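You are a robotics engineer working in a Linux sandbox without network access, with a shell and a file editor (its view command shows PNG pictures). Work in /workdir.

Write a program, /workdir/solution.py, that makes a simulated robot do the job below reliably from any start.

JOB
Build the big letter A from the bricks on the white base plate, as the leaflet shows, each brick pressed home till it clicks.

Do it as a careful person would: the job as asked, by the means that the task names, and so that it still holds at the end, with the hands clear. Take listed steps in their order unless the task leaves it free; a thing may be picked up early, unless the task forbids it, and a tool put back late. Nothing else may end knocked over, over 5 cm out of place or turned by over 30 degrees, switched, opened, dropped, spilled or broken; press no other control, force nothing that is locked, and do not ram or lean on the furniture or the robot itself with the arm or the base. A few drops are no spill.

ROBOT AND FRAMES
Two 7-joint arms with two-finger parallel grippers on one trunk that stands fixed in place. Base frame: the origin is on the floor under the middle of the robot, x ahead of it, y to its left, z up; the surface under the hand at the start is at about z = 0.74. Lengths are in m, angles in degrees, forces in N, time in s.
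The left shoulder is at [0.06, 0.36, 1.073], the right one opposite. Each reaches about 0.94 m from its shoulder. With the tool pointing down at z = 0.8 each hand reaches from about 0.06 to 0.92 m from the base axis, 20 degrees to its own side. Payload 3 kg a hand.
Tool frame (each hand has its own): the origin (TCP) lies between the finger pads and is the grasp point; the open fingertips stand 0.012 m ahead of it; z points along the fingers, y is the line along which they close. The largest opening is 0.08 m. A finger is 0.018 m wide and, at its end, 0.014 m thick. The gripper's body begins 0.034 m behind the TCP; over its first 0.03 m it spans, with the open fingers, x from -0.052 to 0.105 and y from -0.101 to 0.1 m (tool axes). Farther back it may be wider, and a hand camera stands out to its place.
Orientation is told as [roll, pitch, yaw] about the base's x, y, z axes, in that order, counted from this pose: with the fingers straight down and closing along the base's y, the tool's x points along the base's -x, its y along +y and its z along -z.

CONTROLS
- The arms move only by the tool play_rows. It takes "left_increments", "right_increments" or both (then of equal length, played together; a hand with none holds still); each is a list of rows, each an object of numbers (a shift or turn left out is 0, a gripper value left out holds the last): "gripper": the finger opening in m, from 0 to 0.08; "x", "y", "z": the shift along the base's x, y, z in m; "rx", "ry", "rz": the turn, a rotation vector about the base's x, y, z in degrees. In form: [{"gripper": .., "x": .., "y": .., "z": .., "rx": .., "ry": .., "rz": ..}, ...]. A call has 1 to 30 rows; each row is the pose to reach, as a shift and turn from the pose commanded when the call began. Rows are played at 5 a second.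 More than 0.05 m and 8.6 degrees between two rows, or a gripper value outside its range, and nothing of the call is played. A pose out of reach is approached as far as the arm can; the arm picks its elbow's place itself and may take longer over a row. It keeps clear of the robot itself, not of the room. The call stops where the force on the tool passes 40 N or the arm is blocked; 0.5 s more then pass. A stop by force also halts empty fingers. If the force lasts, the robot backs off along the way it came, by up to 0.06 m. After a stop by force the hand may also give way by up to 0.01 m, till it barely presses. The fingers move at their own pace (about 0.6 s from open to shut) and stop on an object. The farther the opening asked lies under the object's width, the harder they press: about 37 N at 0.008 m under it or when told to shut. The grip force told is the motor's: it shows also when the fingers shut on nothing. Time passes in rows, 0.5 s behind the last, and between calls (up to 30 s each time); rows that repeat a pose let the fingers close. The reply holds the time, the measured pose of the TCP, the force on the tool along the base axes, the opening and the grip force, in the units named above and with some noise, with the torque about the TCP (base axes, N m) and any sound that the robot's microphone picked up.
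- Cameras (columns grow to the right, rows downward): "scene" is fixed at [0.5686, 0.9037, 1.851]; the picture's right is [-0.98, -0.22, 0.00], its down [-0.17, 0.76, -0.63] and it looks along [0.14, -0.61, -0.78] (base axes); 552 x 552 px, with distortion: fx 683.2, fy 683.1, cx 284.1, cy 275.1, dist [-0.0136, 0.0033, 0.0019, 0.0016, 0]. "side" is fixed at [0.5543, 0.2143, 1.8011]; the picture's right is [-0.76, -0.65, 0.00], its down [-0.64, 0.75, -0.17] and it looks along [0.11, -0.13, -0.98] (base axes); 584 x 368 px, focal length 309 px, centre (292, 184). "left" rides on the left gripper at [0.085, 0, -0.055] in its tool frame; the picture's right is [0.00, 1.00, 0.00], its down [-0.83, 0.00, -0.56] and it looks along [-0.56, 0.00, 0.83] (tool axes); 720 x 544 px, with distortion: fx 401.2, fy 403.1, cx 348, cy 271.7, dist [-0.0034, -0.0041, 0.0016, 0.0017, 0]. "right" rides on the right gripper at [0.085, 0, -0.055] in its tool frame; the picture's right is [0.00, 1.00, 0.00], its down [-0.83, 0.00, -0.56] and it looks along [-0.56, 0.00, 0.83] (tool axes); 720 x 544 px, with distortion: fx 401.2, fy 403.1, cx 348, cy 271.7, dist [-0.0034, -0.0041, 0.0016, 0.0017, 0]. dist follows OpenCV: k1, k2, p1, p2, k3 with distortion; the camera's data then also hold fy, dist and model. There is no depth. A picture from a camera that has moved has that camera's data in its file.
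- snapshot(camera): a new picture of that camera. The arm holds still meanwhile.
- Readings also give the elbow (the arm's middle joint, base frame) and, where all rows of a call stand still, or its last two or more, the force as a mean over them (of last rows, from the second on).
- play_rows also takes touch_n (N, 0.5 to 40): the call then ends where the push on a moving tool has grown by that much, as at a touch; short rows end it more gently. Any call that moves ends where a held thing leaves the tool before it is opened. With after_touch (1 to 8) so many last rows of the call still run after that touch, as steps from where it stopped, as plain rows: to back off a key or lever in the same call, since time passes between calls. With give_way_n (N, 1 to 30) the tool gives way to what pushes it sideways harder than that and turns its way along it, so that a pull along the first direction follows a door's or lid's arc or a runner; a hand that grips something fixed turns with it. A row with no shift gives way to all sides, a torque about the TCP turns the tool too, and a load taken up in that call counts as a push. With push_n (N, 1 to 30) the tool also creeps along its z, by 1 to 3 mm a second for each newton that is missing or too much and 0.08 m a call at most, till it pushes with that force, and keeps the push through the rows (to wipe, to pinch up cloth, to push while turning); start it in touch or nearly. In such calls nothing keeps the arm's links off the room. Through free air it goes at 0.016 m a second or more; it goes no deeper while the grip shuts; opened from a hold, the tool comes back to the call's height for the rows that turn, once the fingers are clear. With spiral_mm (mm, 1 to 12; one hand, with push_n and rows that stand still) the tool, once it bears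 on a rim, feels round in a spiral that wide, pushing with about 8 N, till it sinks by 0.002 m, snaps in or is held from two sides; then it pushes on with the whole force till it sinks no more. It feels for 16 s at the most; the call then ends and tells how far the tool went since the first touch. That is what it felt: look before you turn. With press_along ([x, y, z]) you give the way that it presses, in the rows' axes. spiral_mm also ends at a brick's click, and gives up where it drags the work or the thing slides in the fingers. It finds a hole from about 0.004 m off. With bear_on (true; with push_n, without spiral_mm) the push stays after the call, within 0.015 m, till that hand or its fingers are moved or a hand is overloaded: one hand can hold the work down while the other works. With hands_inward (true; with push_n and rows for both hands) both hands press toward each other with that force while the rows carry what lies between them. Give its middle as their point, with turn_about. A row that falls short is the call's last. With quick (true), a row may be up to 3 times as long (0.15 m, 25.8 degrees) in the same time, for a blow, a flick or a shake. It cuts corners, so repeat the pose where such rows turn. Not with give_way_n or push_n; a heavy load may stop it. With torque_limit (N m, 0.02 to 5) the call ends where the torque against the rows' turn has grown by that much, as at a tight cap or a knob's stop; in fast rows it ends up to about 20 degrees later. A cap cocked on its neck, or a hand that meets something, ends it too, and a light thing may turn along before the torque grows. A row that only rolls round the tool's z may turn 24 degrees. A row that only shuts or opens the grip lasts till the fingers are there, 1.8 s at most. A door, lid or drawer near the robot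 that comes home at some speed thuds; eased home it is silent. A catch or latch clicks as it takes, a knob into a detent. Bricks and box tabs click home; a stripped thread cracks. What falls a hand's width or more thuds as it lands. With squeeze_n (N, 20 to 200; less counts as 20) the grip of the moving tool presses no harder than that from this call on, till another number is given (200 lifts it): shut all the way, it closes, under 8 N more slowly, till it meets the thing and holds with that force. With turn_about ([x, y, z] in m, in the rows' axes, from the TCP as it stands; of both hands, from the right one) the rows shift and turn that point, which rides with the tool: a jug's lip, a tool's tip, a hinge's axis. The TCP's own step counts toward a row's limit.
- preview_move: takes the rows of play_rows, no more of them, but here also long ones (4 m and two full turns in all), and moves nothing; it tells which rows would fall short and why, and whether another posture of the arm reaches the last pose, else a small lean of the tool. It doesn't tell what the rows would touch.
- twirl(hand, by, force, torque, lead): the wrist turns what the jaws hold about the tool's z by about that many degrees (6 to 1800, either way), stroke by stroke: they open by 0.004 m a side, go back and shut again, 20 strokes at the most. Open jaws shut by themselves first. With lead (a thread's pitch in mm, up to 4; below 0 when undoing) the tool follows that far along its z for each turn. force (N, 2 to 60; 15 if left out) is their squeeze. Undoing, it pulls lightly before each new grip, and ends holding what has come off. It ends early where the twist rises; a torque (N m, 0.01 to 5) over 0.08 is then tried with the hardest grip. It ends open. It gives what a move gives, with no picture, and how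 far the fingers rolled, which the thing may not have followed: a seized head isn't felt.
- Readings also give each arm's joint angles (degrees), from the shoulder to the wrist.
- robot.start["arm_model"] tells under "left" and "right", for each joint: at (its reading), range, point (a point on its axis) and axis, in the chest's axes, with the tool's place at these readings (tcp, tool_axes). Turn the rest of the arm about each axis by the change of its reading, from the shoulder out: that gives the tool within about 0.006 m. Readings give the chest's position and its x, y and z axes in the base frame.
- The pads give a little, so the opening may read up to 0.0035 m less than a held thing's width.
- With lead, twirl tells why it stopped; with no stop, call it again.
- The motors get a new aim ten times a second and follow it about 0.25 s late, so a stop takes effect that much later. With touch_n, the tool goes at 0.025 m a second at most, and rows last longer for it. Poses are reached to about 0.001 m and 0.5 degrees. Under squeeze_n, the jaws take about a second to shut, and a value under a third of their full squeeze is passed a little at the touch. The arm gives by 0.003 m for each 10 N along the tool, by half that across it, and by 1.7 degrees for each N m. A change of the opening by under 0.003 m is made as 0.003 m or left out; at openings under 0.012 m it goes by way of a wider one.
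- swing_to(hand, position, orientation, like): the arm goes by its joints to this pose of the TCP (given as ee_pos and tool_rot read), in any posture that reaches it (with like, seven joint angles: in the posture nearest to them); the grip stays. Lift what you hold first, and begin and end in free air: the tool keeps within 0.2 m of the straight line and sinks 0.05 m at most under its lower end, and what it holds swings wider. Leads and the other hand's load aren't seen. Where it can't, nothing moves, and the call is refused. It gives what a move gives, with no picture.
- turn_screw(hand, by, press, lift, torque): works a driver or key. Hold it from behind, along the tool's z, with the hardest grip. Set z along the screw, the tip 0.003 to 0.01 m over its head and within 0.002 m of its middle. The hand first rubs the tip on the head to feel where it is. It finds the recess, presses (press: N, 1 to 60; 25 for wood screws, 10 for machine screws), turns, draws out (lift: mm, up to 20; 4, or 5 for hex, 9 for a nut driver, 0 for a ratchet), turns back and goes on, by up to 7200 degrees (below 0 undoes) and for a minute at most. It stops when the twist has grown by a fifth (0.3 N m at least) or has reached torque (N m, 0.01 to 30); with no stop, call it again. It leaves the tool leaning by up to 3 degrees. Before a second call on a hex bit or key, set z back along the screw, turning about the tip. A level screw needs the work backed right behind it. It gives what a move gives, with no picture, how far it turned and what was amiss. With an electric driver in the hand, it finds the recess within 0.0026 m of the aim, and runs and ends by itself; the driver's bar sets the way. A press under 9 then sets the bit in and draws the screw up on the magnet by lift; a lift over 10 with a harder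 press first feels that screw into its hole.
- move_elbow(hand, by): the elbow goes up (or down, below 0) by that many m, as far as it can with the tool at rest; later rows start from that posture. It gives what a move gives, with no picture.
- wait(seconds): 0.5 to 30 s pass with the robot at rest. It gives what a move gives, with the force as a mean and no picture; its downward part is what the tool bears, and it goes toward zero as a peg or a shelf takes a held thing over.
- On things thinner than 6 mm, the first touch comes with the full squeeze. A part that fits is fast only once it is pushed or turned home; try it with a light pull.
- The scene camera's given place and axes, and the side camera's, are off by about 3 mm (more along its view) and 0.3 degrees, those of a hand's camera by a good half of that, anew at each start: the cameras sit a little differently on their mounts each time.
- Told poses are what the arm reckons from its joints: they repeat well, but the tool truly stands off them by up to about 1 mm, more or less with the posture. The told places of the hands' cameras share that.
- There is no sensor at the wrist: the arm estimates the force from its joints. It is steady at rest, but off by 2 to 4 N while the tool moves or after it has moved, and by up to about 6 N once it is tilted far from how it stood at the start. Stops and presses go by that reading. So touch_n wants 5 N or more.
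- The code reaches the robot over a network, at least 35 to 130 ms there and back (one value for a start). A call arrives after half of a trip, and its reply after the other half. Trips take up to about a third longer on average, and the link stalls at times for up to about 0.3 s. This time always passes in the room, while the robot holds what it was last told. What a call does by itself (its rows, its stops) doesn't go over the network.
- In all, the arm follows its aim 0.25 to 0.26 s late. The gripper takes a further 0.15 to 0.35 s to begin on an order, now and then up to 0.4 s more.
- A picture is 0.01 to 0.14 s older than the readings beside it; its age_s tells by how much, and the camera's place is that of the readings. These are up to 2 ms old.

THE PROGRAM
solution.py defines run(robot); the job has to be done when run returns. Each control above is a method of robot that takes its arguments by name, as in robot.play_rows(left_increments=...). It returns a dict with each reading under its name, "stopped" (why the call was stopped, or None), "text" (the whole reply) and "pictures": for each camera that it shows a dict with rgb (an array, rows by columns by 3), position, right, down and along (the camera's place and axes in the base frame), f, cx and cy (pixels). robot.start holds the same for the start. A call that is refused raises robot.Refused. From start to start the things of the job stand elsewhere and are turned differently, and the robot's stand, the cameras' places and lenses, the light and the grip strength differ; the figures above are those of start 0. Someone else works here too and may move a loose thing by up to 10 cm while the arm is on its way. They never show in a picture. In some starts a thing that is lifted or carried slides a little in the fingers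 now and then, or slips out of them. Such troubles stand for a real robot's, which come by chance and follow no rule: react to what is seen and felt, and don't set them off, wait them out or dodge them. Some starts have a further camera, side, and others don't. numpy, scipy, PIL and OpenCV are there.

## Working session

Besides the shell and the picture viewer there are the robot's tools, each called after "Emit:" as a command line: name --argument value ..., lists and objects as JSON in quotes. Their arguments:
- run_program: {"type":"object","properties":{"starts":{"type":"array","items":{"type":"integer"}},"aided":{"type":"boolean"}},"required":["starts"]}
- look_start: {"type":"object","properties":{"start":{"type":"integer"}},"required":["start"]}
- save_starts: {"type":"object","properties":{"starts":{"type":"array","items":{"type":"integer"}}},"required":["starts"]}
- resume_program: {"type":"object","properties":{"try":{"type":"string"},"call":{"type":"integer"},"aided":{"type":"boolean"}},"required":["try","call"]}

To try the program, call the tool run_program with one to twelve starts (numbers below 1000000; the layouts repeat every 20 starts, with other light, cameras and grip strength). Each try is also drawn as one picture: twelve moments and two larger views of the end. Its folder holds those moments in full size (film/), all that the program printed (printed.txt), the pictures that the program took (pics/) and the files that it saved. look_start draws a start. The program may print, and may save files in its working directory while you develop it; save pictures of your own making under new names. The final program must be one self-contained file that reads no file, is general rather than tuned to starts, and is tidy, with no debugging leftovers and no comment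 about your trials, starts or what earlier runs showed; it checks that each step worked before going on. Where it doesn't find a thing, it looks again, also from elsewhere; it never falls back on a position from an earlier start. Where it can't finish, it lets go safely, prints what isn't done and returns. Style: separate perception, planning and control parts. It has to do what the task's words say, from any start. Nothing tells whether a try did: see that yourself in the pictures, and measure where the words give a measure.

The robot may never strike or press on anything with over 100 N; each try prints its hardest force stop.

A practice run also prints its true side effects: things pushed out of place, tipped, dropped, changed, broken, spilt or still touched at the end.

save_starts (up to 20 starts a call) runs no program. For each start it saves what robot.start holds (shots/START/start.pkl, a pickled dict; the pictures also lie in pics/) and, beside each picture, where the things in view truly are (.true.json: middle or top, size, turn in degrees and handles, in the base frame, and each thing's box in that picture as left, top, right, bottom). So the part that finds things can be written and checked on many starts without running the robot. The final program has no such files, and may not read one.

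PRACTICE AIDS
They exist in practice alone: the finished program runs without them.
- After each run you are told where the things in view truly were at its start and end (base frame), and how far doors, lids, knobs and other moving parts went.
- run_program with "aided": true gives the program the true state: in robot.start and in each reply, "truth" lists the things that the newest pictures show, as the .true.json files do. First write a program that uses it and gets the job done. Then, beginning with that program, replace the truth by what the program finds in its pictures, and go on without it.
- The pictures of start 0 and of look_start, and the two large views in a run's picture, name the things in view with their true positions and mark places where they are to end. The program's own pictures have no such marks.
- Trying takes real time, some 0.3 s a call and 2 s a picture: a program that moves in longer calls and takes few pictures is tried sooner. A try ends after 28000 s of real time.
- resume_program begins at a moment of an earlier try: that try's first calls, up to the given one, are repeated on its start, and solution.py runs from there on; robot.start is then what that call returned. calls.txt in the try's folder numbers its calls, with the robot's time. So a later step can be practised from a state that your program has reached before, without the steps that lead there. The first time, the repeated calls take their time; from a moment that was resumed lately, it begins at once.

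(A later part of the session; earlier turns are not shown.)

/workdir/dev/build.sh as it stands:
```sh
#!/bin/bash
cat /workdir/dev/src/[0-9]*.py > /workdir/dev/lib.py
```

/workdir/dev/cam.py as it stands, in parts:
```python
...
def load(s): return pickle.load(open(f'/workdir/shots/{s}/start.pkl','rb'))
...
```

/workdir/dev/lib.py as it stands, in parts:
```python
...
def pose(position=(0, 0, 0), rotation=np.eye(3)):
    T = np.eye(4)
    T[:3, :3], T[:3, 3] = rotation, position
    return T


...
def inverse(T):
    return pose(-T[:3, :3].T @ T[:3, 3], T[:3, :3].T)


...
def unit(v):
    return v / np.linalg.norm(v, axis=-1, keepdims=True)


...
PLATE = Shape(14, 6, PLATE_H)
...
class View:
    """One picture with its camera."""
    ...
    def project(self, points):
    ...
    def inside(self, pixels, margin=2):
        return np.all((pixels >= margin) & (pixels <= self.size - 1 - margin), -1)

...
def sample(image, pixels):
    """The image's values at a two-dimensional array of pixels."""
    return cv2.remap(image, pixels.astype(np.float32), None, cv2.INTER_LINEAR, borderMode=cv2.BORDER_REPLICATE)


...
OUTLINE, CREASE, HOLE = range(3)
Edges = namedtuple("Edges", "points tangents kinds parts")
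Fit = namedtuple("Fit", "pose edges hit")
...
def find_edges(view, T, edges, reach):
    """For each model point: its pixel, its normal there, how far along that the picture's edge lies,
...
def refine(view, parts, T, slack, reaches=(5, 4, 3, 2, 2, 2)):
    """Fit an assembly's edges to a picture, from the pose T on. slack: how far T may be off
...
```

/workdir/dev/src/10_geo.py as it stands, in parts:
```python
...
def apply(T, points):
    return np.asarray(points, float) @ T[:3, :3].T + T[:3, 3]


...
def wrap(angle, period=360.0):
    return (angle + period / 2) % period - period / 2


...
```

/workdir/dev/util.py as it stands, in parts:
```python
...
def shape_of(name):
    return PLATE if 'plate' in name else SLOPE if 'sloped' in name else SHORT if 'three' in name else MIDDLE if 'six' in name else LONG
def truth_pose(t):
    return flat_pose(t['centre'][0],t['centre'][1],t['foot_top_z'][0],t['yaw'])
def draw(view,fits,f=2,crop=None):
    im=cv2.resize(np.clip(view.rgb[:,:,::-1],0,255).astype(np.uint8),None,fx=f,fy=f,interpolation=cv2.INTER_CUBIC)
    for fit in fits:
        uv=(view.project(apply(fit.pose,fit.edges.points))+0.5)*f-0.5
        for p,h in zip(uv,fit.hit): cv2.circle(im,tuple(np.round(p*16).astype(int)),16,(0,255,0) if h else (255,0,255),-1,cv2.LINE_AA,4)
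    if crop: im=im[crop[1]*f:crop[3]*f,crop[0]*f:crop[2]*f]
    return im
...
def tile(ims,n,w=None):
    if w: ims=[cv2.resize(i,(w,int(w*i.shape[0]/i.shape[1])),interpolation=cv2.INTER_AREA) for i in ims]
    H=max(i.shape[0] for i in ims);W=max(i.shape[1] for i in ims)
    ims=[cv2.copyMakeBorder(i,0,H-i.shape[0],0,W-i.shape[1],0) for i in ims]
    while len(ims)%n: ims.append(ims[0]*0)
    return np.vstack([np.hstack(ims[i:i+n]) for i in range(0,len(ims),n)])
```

View /workdir/dev/a.png

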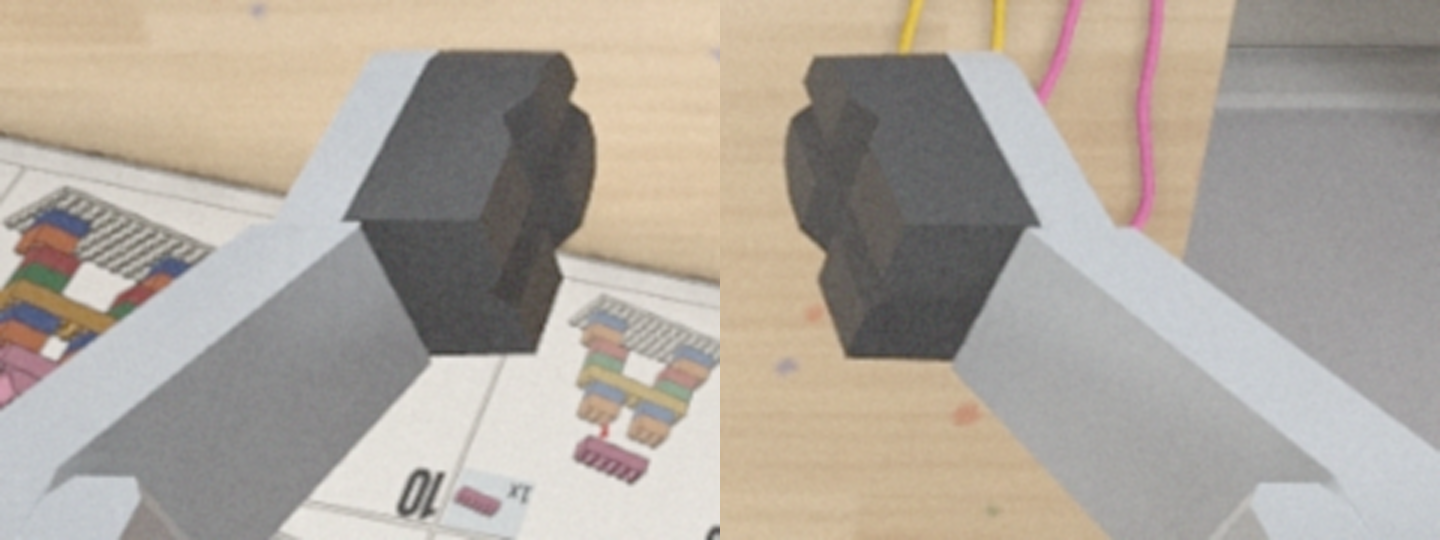

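```bash
cd /workdir/dev; cat > data.py <<'E'
from util import *
def all_truth(ts):
    d={}
    for t in ts: d[(t['name'],tuple(t['centre']))]=t
    return list(d.values())
def samples(tags=('survey','plate','look','start')):
    for f in sorted(glob.glob('/workdir/runs/006_start*/log.pkl')):
        for e in pickle.load(open(f,'rb')):
            if e['tag'].split()[0] in tags: yield f[18:25]+' '+e['tag'][:6]+' '+e['hand'],e['pic'],e['truth']
    if 'start' in tags:
      for s in range(20):
        st=pickle.load(open(f'/workdir/shots/{s}/start.pkl','rb'))
        for h in('left','right'):
            yield f'shot{s} {h}',st['pictures'][h],json.load(open(f'/workdir/shots/{s}/pics/000_{h}.true.json'))['things']
E
cat > t5.py <<'E'
from data import *
import collections
st=collections.defaultdict(list)
def hs(c):
    h=cv2.cvtColor(np.float32(c).reshape(-1,1,3)/255,cv2.COLOR_RGB2HSV)[:,0]; h[:,0]=wrap(h[:,0]-60)+60; return h
last=None
for name,pic,truth in samples(('survey','plate','start')):
    v=View(pic); cols=collections.defaultdict(list)
    ok=lambda uv: v.inside(uv,5)&(uv[:,1]<370)
    tray=[]
    for t in truth:
        S=shape_of(t['name']);T=truth_pose(t)
        g=np.array([(x,y,S.height) for x in np.linspace(-.6,0 if S.sloped else .6,7)*S.high[0] for y in np.linspace(-.6,.6,5)*S.high[1]])
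        uv=v.project(apply(T,g))
        if not ok(uv).all(): continue
        cols[t['name'].split()[0]].append(np.median(sample(v.rgb,uv[None])[0],0))
        if S is PLATE:
            uv=v.project(apply(T,[(x,y,0) for x in (-.05,0,.05) for y in (-.06,.06)])); cols['wood'].append(np.median(sample(v.rgb,uv[None])[0],0))
        else:
            uv=v.project(apply(T,[(x,y,0) for x in (-.01,.01) for y in (-.035,.035)])); tray+=list(sample(v.rgb,uv[None])[0])
    if not tray: continue
    w=np.median(tray,0)
    st['rawtray'].append(np.r_[np.log(w[0]/w[1])*100,np.log(w[2]/w[1])*100,w[1]])
    if 'start' in name and name[5:7] in('21','25','28'): print(name,w,np.log(w/w[1]))
    for k,c in cols.items():
        st[k]+=list(hs(np.array(c)/w*200)); st['raw '+k]+=list(hs(np.array(c)))
for k,a in sorted(st.items()):
    a=np.array(a); print(k.ljust(10),len(a),*[np.percentile(a[:,i],[0,5,50,95,100]) for i in range(3)])
E
python3 t5.py
```

```text
start21 survey left [166.68 168.17 168.53] [-0.01  0.    0.  ]
start21 survey right [163.21 173.41 178.82] [-0.06  0.    0.03]
start21 plate left [175.76 175.69 176.97] [0.   0.   0.01]
start25 survey left [180.48 178.8  175.  ] [ 0.01  0.   -0.02]
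start25 survey right [190.29 183.48 176.31] [ 0.04  0.   -0.04]
start25 plate right [175.9  169.3  162.63] [ 0.04  0.   -0.04]
start28 survey left [160.3  157.42 147.34] [ 0.02  0.   -0.07]
start28 survey right [159.76 153.87 142.91] [ 0.04  0.   -0.07]
start28 plate left [150.39 145.64 135.61] [ 0.03  0.   -0.07]
blue       104 [219.7  221.33 223.87 228.24 229.85] [0.25 0.28 0.63 0.76 0.79] [0.49 0.51 0.57 0.76 0.81]
green      57 [129.51 132.5  135.62 139.31 143.1 ] [0.15 0.19 0.48 0.64 0.69] [0.39 0.42 0.46 0.67 0.7 ]
orange     88 [14.17 17.7  21.33 23.37 23.93] [0.42 0.53 0.78 0.85 0.89] [0.65 0.71 0.77 0.88 0.96]
pink       55 [-38.01 -31.55 -26.86 -23.02 -19.05] [0.21 0.26 0.36 0.4  0.41] [0.74 0.77 0.86 0.98 0.99]
raw blue   104 [-101.65  220.13  223.24  231.85  238.06] [0.13 0.21 0.59 0.75 0.77] [0.35 0.38 0.46 0.68 0.84]
raw green  57 [ 80.07 104.74 126.63 139.54 152.55] [0.14 0.2  0.43 0.62 0.69] [0.31 0.33 0.41 0.56 0.63]
raw orange 88 [14.38 17.59 20.59 22.4  23.16] [0.42 0.57 0.8  0.87 0.9 ] [0.52 0.58 0.68 0.92 0.97]
raw pink   55 [-32.62 -28.09 -16.79  -9.59  -5.03] [0.23 0.27 0.38 0.43 0.43] [0.62 0.67 0.76 0.92 0.95]
raw red    57 [-10.86  -0.91   2.11   7.61   9.41] [0.29 0.33 0.62 0.81 0.83] [0.42 0.48 0.61 0.81 0.97]
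raw white  29 [ 20.39  30.12  37.01 144.64 198.52] [0.   0.01 0.11 0.2  0.2 ] [0.57 0.66 0.79 0.97 1.  ]
raw wood   29 [26.11 27.37 31.43 36.44 40.58] [0.19 0.3  0.4  0.47 0.48] [0.54 0.63 0.75 0.93 0.99]
raw yellow 18 [33.35 34.83 36.84 39.52 39.58] [0.6  0.76 0.86 0.9  0.9 ] [0.55 0.59 0.66 0.76 0.79]
rawtray    69 [-6.06 -0.85  4.47  9.51 10.76] [-13.28 -11.63  -5.91   0.57   3.32] [133.35 145.14 173.41 209.26 247.59]
red        57 [-6.26 -2.98  0.4   1.51  1.95] [0.25 0.29 0.59 0.79 0.81] [0.53 0.6  0.66 0.81 0.82]
white      29 [-116.95   24.38   81.38  203.6   225.43] [0.   0.01 0.02 0.07 0.12] [0.78 0.8  0.88 1.01 1.05]
wood       29 [28.12 29.42 32.56 37.14 45.88] [0.14 0.26 0.34 0.38 0.39] [0.73 0.76 0.83 0.92 0.94]
yellow     18 [35.45 35.83 38.76 39.65 39.88] [0.58 0.72 0.84 0.88 0.9 ] [0.71 0.74 0.77 0.85 0.91]
```

```bash
cd /workdir/dev
cat > t6.py <<'E'
from data import *
MOUNT=pose((0.085,0,-0.055),Rotation.from_euler('xyz',[-34.2,0,90],degrees=True).as_matrix())
def pad_edges(w,p):
    xf,xb,zt,zb,yo,yi=p
    P=[];D=[]
    for s in(-1,1):
        a,b=s*(w/2+yi),s*(w/2+yo)
        loop=[((xf,a,zt),(xf,b,zt)),((xf,b,zt),(xf,b,zb)),((xb,b,zb),(xb,a,zb))]
        for u,v in loop:
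            u=np.array(u);v=np.array(v)
            P.append(u+np.linspace(.1,.9,12)[:,None]*(v-u)); D.append(np.tile(s*unit(v-u),(12,1)))
    P=np.vstack(P);D=np.vstack(D)
    return Edges(P,D,np.full(len(P),HOLE),np.zeros(len(P),int))
def fitpads(v,p):
    T=v.pose@inverse(MOUNT); e=pad_edges(0.08,p)
    g=np.array(list(itertools.product(np.arange(-7,7.1,1),np.arange(-6,6.1,1),np.arange(-6,6.1,1.5))))*1e-3@v.pose[:3,:3].T
    P=apply(T,e.points); uv=v.project(P); al=unit(v.project(apply(T,e.points+1e-4*e.tangents))-uv); n=np.c_[-al[:,1],al[:,0]]
    uv=v.project(P[None]+g[:,None]); L=np.log(v.rgb.mean(-1)+10)
    sc=np.clip(sample(L,uv+3*n)-sample(L,uv-3*n),-.5,.5).mean(1)
    T[:3,3]+=g[sc.argmax()]
    for r in (4,3,2,2):
        px,n,o,s=find_edges(v,T,e,r)
        J=np.stack([np.sum((v.project(apply(T,e.points)+1e-5*d)-px)*n,1)*1e5 for d in np.eye(3)],1)
        w=s/(1+o**2); st=np.linalg.solve(J.T*w@J+np.eye(3),J.T@(w*o)); T[:3,3]+=st
    return T,Fit(T,e,(np.abs(o)<.9)&(s>.2)),o
if __name__=='__main__':
  p=(.00875,-.00875,.009,-.009,.0085,.002)
  out=[];O=[];ims=[]
  for name,pic,truth in samples(('survey','start','plate')):
    v=View(pic); T,f,o=fitpads(v,p); T0=v.pose@inverse(MOUNT)
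    d=(inverse(T0)@T)[:3,3]*1e3
    es=[]
    for t in truth:
        S=shape_of(t['name']); G=truth_pose(t)
        if S is PLATE:
            ff=refine(v,[(S,np.eye(4))],G,[.01,.01,.01,.3,.3,5],(5,4,3,2,2,2))
            if ff.hit.mean()>.7 and ff.hit.sum()>500: es.append(T0[:3,:3].T@(ff.pose[:3,3]-G[:3,3])*1e3)
    if 'start' in name: print(name,d,f.hit.mean().round(2),es)
    out.append(d);O.append(o.reshape(6,12).mean(1))
    if len(ims)<4 and 'left' in name: ims.append(draw(v,[f],2,(60,360,660,500)))
  print(np.mean(out,0),np.std(out,0),np.median(O,0))
  cv2.imwrite('a.png',tile(ims[::2],1))
E
python3 t6.py
```

```text
start20 survey left [-8.09 -3.24  3.55] 0.21 [array([ 4.36,  0.62, -3.88])]
start20 survey right [ 3.48 -5.19 -0.22] 0.5 [array([-0.55, -3.32, -0.13])]
start20 plate left [ 5.94  6.47 -9.21] 0.1 [array([ 3.95,  0.58, -3.4 ])]
start21 survey left [1.7  6.63 0.95] 0.26 [array([ 0.15, -1.15,  1.63])]
start21 survey right [ 1.64 -3.28 -0.68] 0.35 []
start21 plate left [ 7.21  0.87 -3.04] 0.38 [array([-1.56, -0.27,  1.77])]
start22 survey left [ 2.79  4.06 -1.22] 0.38 [array([ 0.06, -1.53, -2.6 ])]
start22 survey right [0.27 6.28 4.43] 0.1 []
start22 plate right [ 0.81 -7.38  1.64] 0.36 [array([-0.96, -3.07,  1.97])]
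start23 survey left [-2.42 -6.91  1.62] 0.4 [array([0.09, 2.67, 1.01])]
start23 survey right [ 6.35 -0.91 -3.92] 0.46 [array([-0.72, -0.74,  0.98])]
start23 plate right [ 9.04  0.96 -2.54] 0.29 [array([-2.33, -1.11,  1.58])]
start24 survey left [ 6.36  4.28 -2.53] 0.29 [array([ 3.1 , -0.45, -2.46])]
start24 survey right [-5.3  -7.21  4.87] 0.36 []
start24 plate left [-0.29 -6.76  6.81] 0.21 [array([ 2.73, -0.28, -1.71])]
start25 survey left [ 2.26  5.04 -6.46] 0.26 [array([0.6 , 0.75, 0.87])]
start25 survey right [ 6.82  0.24 -2.48] 0.35 [array([-0.57,  0.07, -0.75])]
start25 plate right [-0.91 -5.16  1.21] 0.25 [array([-0.8 ,  0.2 , -1.31])]
start26 survey left [ 1.68  3.81 -2.19] 0.28 []
start26 survey right [-5.78  3.67  0.81] 0.31 [array([-1.62, -1.08, -0.97])]
start26 plate left [-6.53 -0.02  3.36] 0.18 [array([-0.9 , -1.75,  1.31])]
start27 survey left [-2.45  6.77 -0.69] 0.35 []
start27 survey right [-4.19 -7.07  1.54] 0.32 [array([-0.57, -0.51,  1.3 ])]
start27 plate right [4.39 6.02 3.74] 0.12 []
start28 survey left [ 7.29  1.17 -2.91] 0.44 [array([0.09, 0.44, 2.4 ])]
start28 survey right [-5.49  5.3  -0.04] 0.07 []
start28 plate left [ 6.13 -5.45 -2.16] 0.15 [array([-0.72,  0.02,  2.49])]
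start29 survey left [1.5  4.6  0.79] 0.46 [array([ 2.21, -2.03,  0.12])]
start29 survey right [ 2.    3.45 -3.86] 0.11 []
start29 plate left [ 6.54 -5.21 -1.91] 0.18 [array([ 1.97, -1.5 ,  1.35])]
[ 1.14 -0.14 -0.43] [4.37 5.02 3.65] [-0.54 -0.35 -0.58 -0.48 -0.42 -0.57]/workdir/dev/t6.py:37: RuntimeWarning: Mean of empty slice.
  if ff.hit.mean()>.7 and ff.hit.sum()>500: es.append(T0[:3,:3].T@(ff.pose[:3,3]-G[:3,3])*1e3)
numpy/_core/_methods.py:144: RuntimeWarning: invalid value encountered in scalar divide
  ret = ret.dtype.type(ret / rcount)
```

View /workdir/dev/a.png

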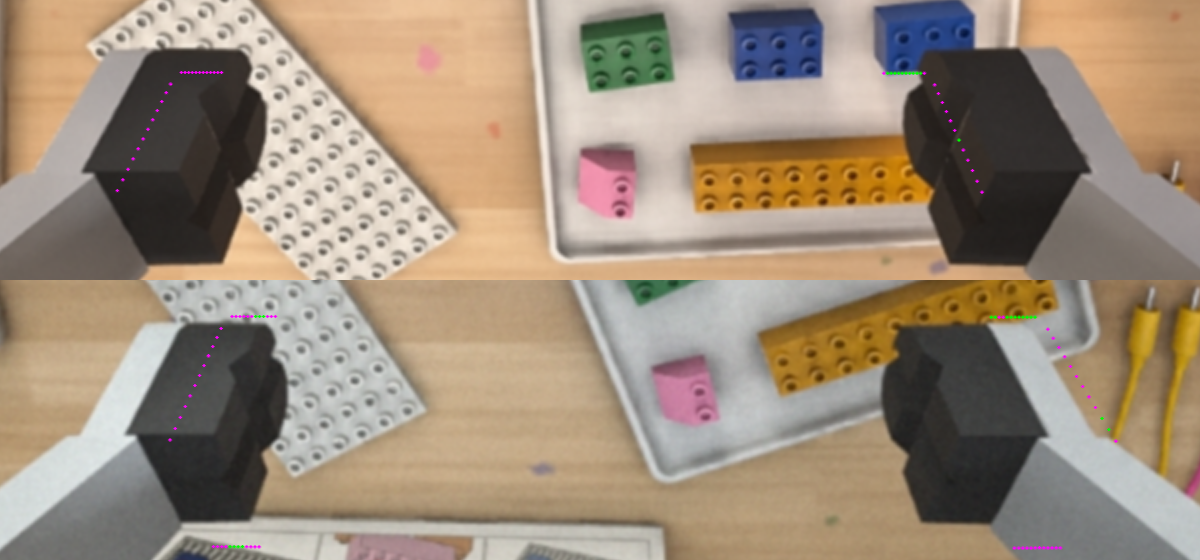

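```bash
cd /workdir; ls; ls dev dev/src runs; cat dev/src/00_head.py dev/src/10_geo.py dev/src/20_view.py
```

```text
dev
pics
runs
shots
solution.py
start0
dev:
a.png
aided1.py
b.png
build.sh
cam.py
data.py
explib.py
l11.png
l13.png
l16.png
l18.png
l2.png
l21.png
l23.png
l25.png
l4.png
l7.png
l9.png
lib.py
scenes.png
src
summ.py
t1.py
t2.py
t3.py
t4.py
t5.py
t6.py
util.py

dev/src:
00_head.py
10_geo.py
20_view.py

runs:
002_start10
003_start10
004_start10
005_start15
006_start20
006_start21
006_start22
006_start23
006_start24
006_start25
006_start26
006_start27
006_start28
006_start29
"""Build the big letter A of the leaflet from bricks on the white base plate.

Parts: geometry and models, perception, planning, control, and the job that joins them.
Lengths are in metres, angles in degrees; a pose is a 4 x 4 matrix in the base frame.
"""
import itertools
from collections import namedtuple

import cv2
import numpy as np
from scipy.spatial.transform import Rotation


# ============================================================ geometry and models

PITCH, BRICK_H, PLATE_H = 0.016, 0.0192, 0.0064
STUD_H, STUD_R, HOLE_R = 0.0042, 0.0047, 0.0028
SEAM = 0.0002          # by which a body's side stands back from the stud grid
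SLOPE_TOE = 0.0071     # height of a sloped brick's low end
TABLE_Z = 0.74
X, Y, Z = np.eye(3)


def pose(position=(0, 0, 0), rotation=np.eye(3)):
    T = np.eye(4)
    T[:3, :3], T[:3, 3] = rotation, position
    return T


def turn(axis, angle):
    return Rotation.from_rotvec(np.asarray(axis, float) * angle, degrees=True).as_matrix()


def flat_pose(x, y, z, yaw):
    return pose((x, y, z), turn(Z, yaw))


def inverse(T):
    return pose(-T[:3, :3].T @ T[:3, 3], T[:3, :3].T)


def apply(T, points):
    return np.asarray(points, float) @ T[:3, :3].T + T[:3, 3]


def rotvec(R):
    return Rotation.from_matrix(R).as_rotvec(degrees=True)


def heading(v):
    return np.degrees(np.arctan2(v[1], v[0]))


def wrap(angle, period=360.0):
    return (angle + period / 2) % period - period / 2


def unit(v):
    return v / np.linalg.norm(v, axis=-1, keepdims=True)


def tilt_of(T):
    return np.degrees(np.arccos(np.clip(T[2, 2], -1, 1)))


def box_corners(low, high):
    return np.array(list(itertools.product(*zip(low, high))), float)


class Shape:
    """A brick or the plate: a prism with studs. Its origin is the middle of its underside,
    x runs along its length; a sloped brick has its studs at -x and falls towards +x."""

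    def __init__(self, columns, rows, height, sloped=False):
        a, b = columns * PITCH / 2 - SEAM, rows * PITCH / 2 - SEAM
        self.columns, self.sloped, self.height = columns, sloped, height
        self.low, self.high = np.array([-a, -b, 0.0]), np.array([a, b, height])
        self.outer = self.high + STUD_H * Z
        self.centre = (self.low + self.high) / 2
        top = [(a, SLOPE_TOE), (0.0, height)] if sloped else [(a, height)]
        profile = np.array([(-a, 0.0), (a, 0.0), *top, (-a, height)])
        self.corners = np.array([(x, y, z) for x, z in profile for y in (-b, b)])
        self.studs = np.array([((i - (columns - 1) / 2) * PITCH, (j - (rows - 1) / 2) * PITCH, height + STUD_H)
                               for i in range(1 if sloped else columns) for j in range(rows)])
        self.edges = []     # two ends, and the normals of the two faces that meet there
        sides = unit(np.roll(profile, -1, 0) - profile)
        normals = np.c_[sides[:, 1], 0 * sides[:, 0], -sides[:, 0]]
        for i, (x, z) in enumerate(profile):
            x2, z2 = profile[(i + 1) % len(profile)]
            self.edges.append(np.array([(x, -b, z), (x, b, z), normals[i - 1], normals[i]]))
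            self.edges += [np.array([(x, s * b, z), (x2, s * b, z2), normals[i], s * Y]) for s in (-1, 1)]
        ring = np.array([(np.cos(t), np.sin(t), 0) for t in np.arange(8) * np.pi / 4])
        self.hull = np.vstack([self.corners, (self.studs[:, None] + STUD_R * ring).reshape(-1, 3)])


PLATE = Shape(14, 6, PLATE_H)
SHORT, MIDDLE, LONG = (Shape(n, 2, BRICK_H) for n in (3, 6, 10))
SLOPE = Shape(2, 2, BRICK_H, sloped=True)


# ============================================================ perception

class View:
    """One picture with its camera."""

    def __init__(self, picture):
        u, _, vt = np.linalg.svd(np.array([picture[k] for k in ("right", "down", "along")], float).T)
        self.pose = pose(picture["position"], u @ vt)
        self.eye = self.pose[:3, 3]
        self.f = np.array([picture["f"], picture.get("fy", picture["f"])], float)
        self.c = np.array([picture["cx"], picture["cy"]], float)
        self.dist = np.array(picture.get("dist", np.zeros(5)), float)
        self.rgb = cv2.GaussianBlur(np.asarray(picture["rgb"], np.float32), (0, 0), 0.7)
        self.size = np.array(self.rgb.shape[1::-1])
        self.blockers = []      # boxes (pose, low, high) that hide what lies behind them

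    def project(self, points):
        p = (np.asarray(points, float) - self.eye) @ self.pose[:3, :3]
        x, y = np.moveaxis(np.clip(p[..., :2] / np.maximum(p[..., 2:], 1e-4), -2, 2), -1, 0)
        k1, k2, p1, p2, k3 = self.dist
        r2 = x * x + y * y
        radial = 1 + r2 * (k1 + r2 * (k2 + r2 * k3))
        return np.stack([x * radial + 2 * p1 * x * y + p2 * (r2 + 2 * x * x),
                         y * radial + p1 * (r2 + 2 * y * y) + 2 * p2 * x * y], -1) * self.f + self.c

    def on_level(self, pixel, z):
        """The point at height z that a pixel shows."""
        K = np.array([[self.f[0], 0, self.c[0]], [0, self.f[1], self.c[1]], [0, 0, 1]])
        xy = cv2.undistortPoints(np.array([[pixel]], float), K, self.dist)[0, 0]
        ray = self.pose[:3, :3] @ np.r_[xy, 1]
        return self.eye + ray * (z - self.eye[2]) / min(ray[2], -1e-3)

    def inside(self, pixels, margin=2):
        return np.all((pixels >= margin) & (pixels <= self.size - 1 - margin), -1)

    def shows(self, points, margin=2):
        """Which points are in the picture and not behind a blocker."""
        seen = self.inside(self.project(points), margin)
        for T, low, high in self.blockers:
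            back = inverse(T)
            seen &= ~behind_boxes(apply(back, points), apply(back, self.eye), [low], [high])
        return seen


def sample(image, pixels):
    """The image's values at a two-dimensional array of pixels."""
    return cv2.remap(image, pixels.astype(np.float32), None, cv2.INTER_LINEAR, borderMode=cv2.BORDER_REPLICATE)


def behind_boxes(points, eye, lows, highs):
    """Which points have one of the axis-parallel boxes between them and the eye."""
    way = eye - points
    way = np.where(np.abs(way) < 1e-9, 1e-9, way)[..., None, :]
    a, b = (np.asarray(lows) - points[..., None, :]) / way, (np.asarray(highs) - points[..., None, :]) / way
    enter, leave = np.minimum(a, b).max(-1), np.maximum(a, b).min(-1)
    return np.any((leave > np.maximum(enter, 0)) & (enter < 1), -1)


OUTLINE, CREASE, HOLE = range(3)
Edges = namedtuple("Edges", "points tangents kinds parts")
Fit = namedtuple("Fit", "pose edges hit")


def visible_edges(parts, T, view, spacing=4.0):
    """Points on the edges that a view shows of an assembly of (shape, pose in the assembly) at T."""
    eye = apply(inverse(T), view.eye)
    found, lows, highs = [], [], []
    for index, (shape, place) in enumerate(parts):
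        local_eye = apply(inverse(place), eye)
        step = spacing * np.linalg.norm(local_eye - shape.centre) / view.f[0]
        pieces = []
        for a, b, *normals in shape.edges:
            facing = [n @ unit(local_eye - a) > 0.03 for n in normals]
            if any(facing):
                n = max(2, int(np.linalg.norm(b - a) / step))
                pieces.append((a + (np.arange(n)[:, None] + 0.5) / n * (b - a), np.tile(unit(b - a), (n, 1)),
                               CREASE if all(facing) else OUTLINE))
        studs = shape.studs[unit(local_eye - shape.studs)[:, 2] > 0.25]
        n = int(np.clip(2 * np.pi * HOLE_R / step, 8, 16))
        c, s = np.cos(np.arange(n) * 2 * np.pi / n), np.sin(np.arange(n) * 2 * np.pi / n)
        pieces.append(((studs[:, None] + HOLE_R * np.c_[c, s, 0 * c]).reshape(-1, 3),
                       np.tile(np.c_[-s, c, 0 * c], (len(studs), 1)), HOLE))
        found += [(apply(place, p), t @ place[:3, :3].T, np.full(len(p), kind), np.full(len(p), index))
                  for p, t, kind in pieces]
        solid = np.array([shape.low, shape.high * (0 if shape.sloped else 1, 1, 1)])
        solid = apply(place, solid)
        lows.append(solid.min(0) + 3e-4)
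        highs.append(solid.max(0) - 3e-4)
    points, tangents, kinds, owners = (np.concatenate(column) for column in zip(*found))
    keep = view.shows(apply(T, points), 3)
    keep[keep] = ~behind_boxes(points[keep], eye, lows, highs)
    studs = np.vstack([apply(place, shape.studs) for shape, place in parts])
    body = keep & (kinds != HOLE)
    keep[body] = ~behind_boxes(points[body], eye, studs - (STUD_R, STUD_R, STUD_H), studs + (STUD_R, STUD_R, 0))
    return Edges(points[keep], tangents[keep], kinds[keep], owners[keep])


def find_edges(view, T, edges, reach):
    """For each model point: its pixel, its normal there, how far along that the picture's edge lies,
    and how sure that edge is. A stud's hole is darker than its rim."""
    pixels = view.project(apply(T, edges.points))
    along = unit(view.project(apply(T, edges.points + 1e-4 * edges.tangents)) - pixels + 1e-12)
    normals = np.c_[-along[:, 1], along[:, 0]]
    steps = np.arange(-reach - 1, reach + 1.01, 0.5)
    lines = pixels[:, None] + steps[:, None] * normals[:, None]
    profile = sum(sample(view.rgb, lines + k * along[:, None]) for k in (-1, 0, 1)) / 3
    slope = profile[:, 2:] - profile[:, :-2]
    strength = np.where((edges.kinds == HOLE)[:, None], slope.sum(-1) / 3 ** 0.5, np.linalg.norm(slope, axis=-1))
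    left, here, right = strength[:, :-2], strength[:, 1:-1], strength[:, 2:]
    steps = steps[2:-2]
    peaks = np.where((here >= left) & (here > right), np.sqrt(np.maximum(here, 0)), 0)
    best = np.argmax(peaks * np.exp(-0.5 * (steps / (0.8 * reach)) ** 2), 1)
    rows = np.arange(len(best))
    left, here, right = left[rows, best], here[rows, best], right[rows, best]
    offsets = steps[best] + 0.25 * np.clip((right - left) / np.maximum(2 * here - left - right, 1e-6), -1, 1)
    return pixels, normals, offsets, np.clip((peaks[rows, best] ** 2 - 2.0) / 8.0, 0, 1)


def nudged(T, change, pivot):
    """T shifted and turned (degrees) about a point of its own, in the base's axes."""
    R = turn(change[3:], 1.0)
    point = apply(T, pivot)
    return pose(point + change[:3] + R @ (T[:3, 3] - point), R @ T[:3, :3])


def refine(view, parts, T, slack, reaches=(5, 4, 3, 2, 2, 2)):
    """Fit an assembly's edges to a picture, from the pose T on. slack: how far T may be off
    (three shifts, three turns about the base's axes)."""
    pivot = parts[0][0].centre
    scale = np.r_[[1e-3] * 3, [1.0] * 3]
    prior = 1 / np.r_[np.asarray(slack) / scale, 0.5] ** 2
    start, change = T, np.zeros(7)      # the last number is by how many pixels the holes look wider
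    for i, reach in enumerate(reaches):
        if i % 3 == 0:
            edges = visible_edges(parts, T, view)
        if len(edges.points) < 12:
            return Fit(T, edges, np.zeros(len(edges.points), bool))
        pixels, normals, offsets, sure = find_edges(view, T, edges, reach)
        J = np.stack([np.sum((view.project(apply(nudged(T, 0.01 * d, pivot), edges.points)) - pixels) * normals, 1) * 100
                      for d in np.diag(scale)] + [1.0 * (edges.kinds == HOLE)], 1)
        offsets = offsets - J[:, 6] * change[6]
        step = np.zeros(7)
        for width in (0.5 * reach, 0.35 * reach, 0.25 * reach):
            weights = sure / (1 + ((offsets - J @ step) / width) ** 2) ** 2
            step = np.linalg.solve(J.T * weights @ J + np.diag(prior), J.T @ (weights * offsets) - prior * change)
        change += step
        T = nudged(start, change[:6] * scale, pivot)
    return Fit(T, edges, (np.abs(offsets - J @ step) < 0.9) & (sure > 0.2))
```

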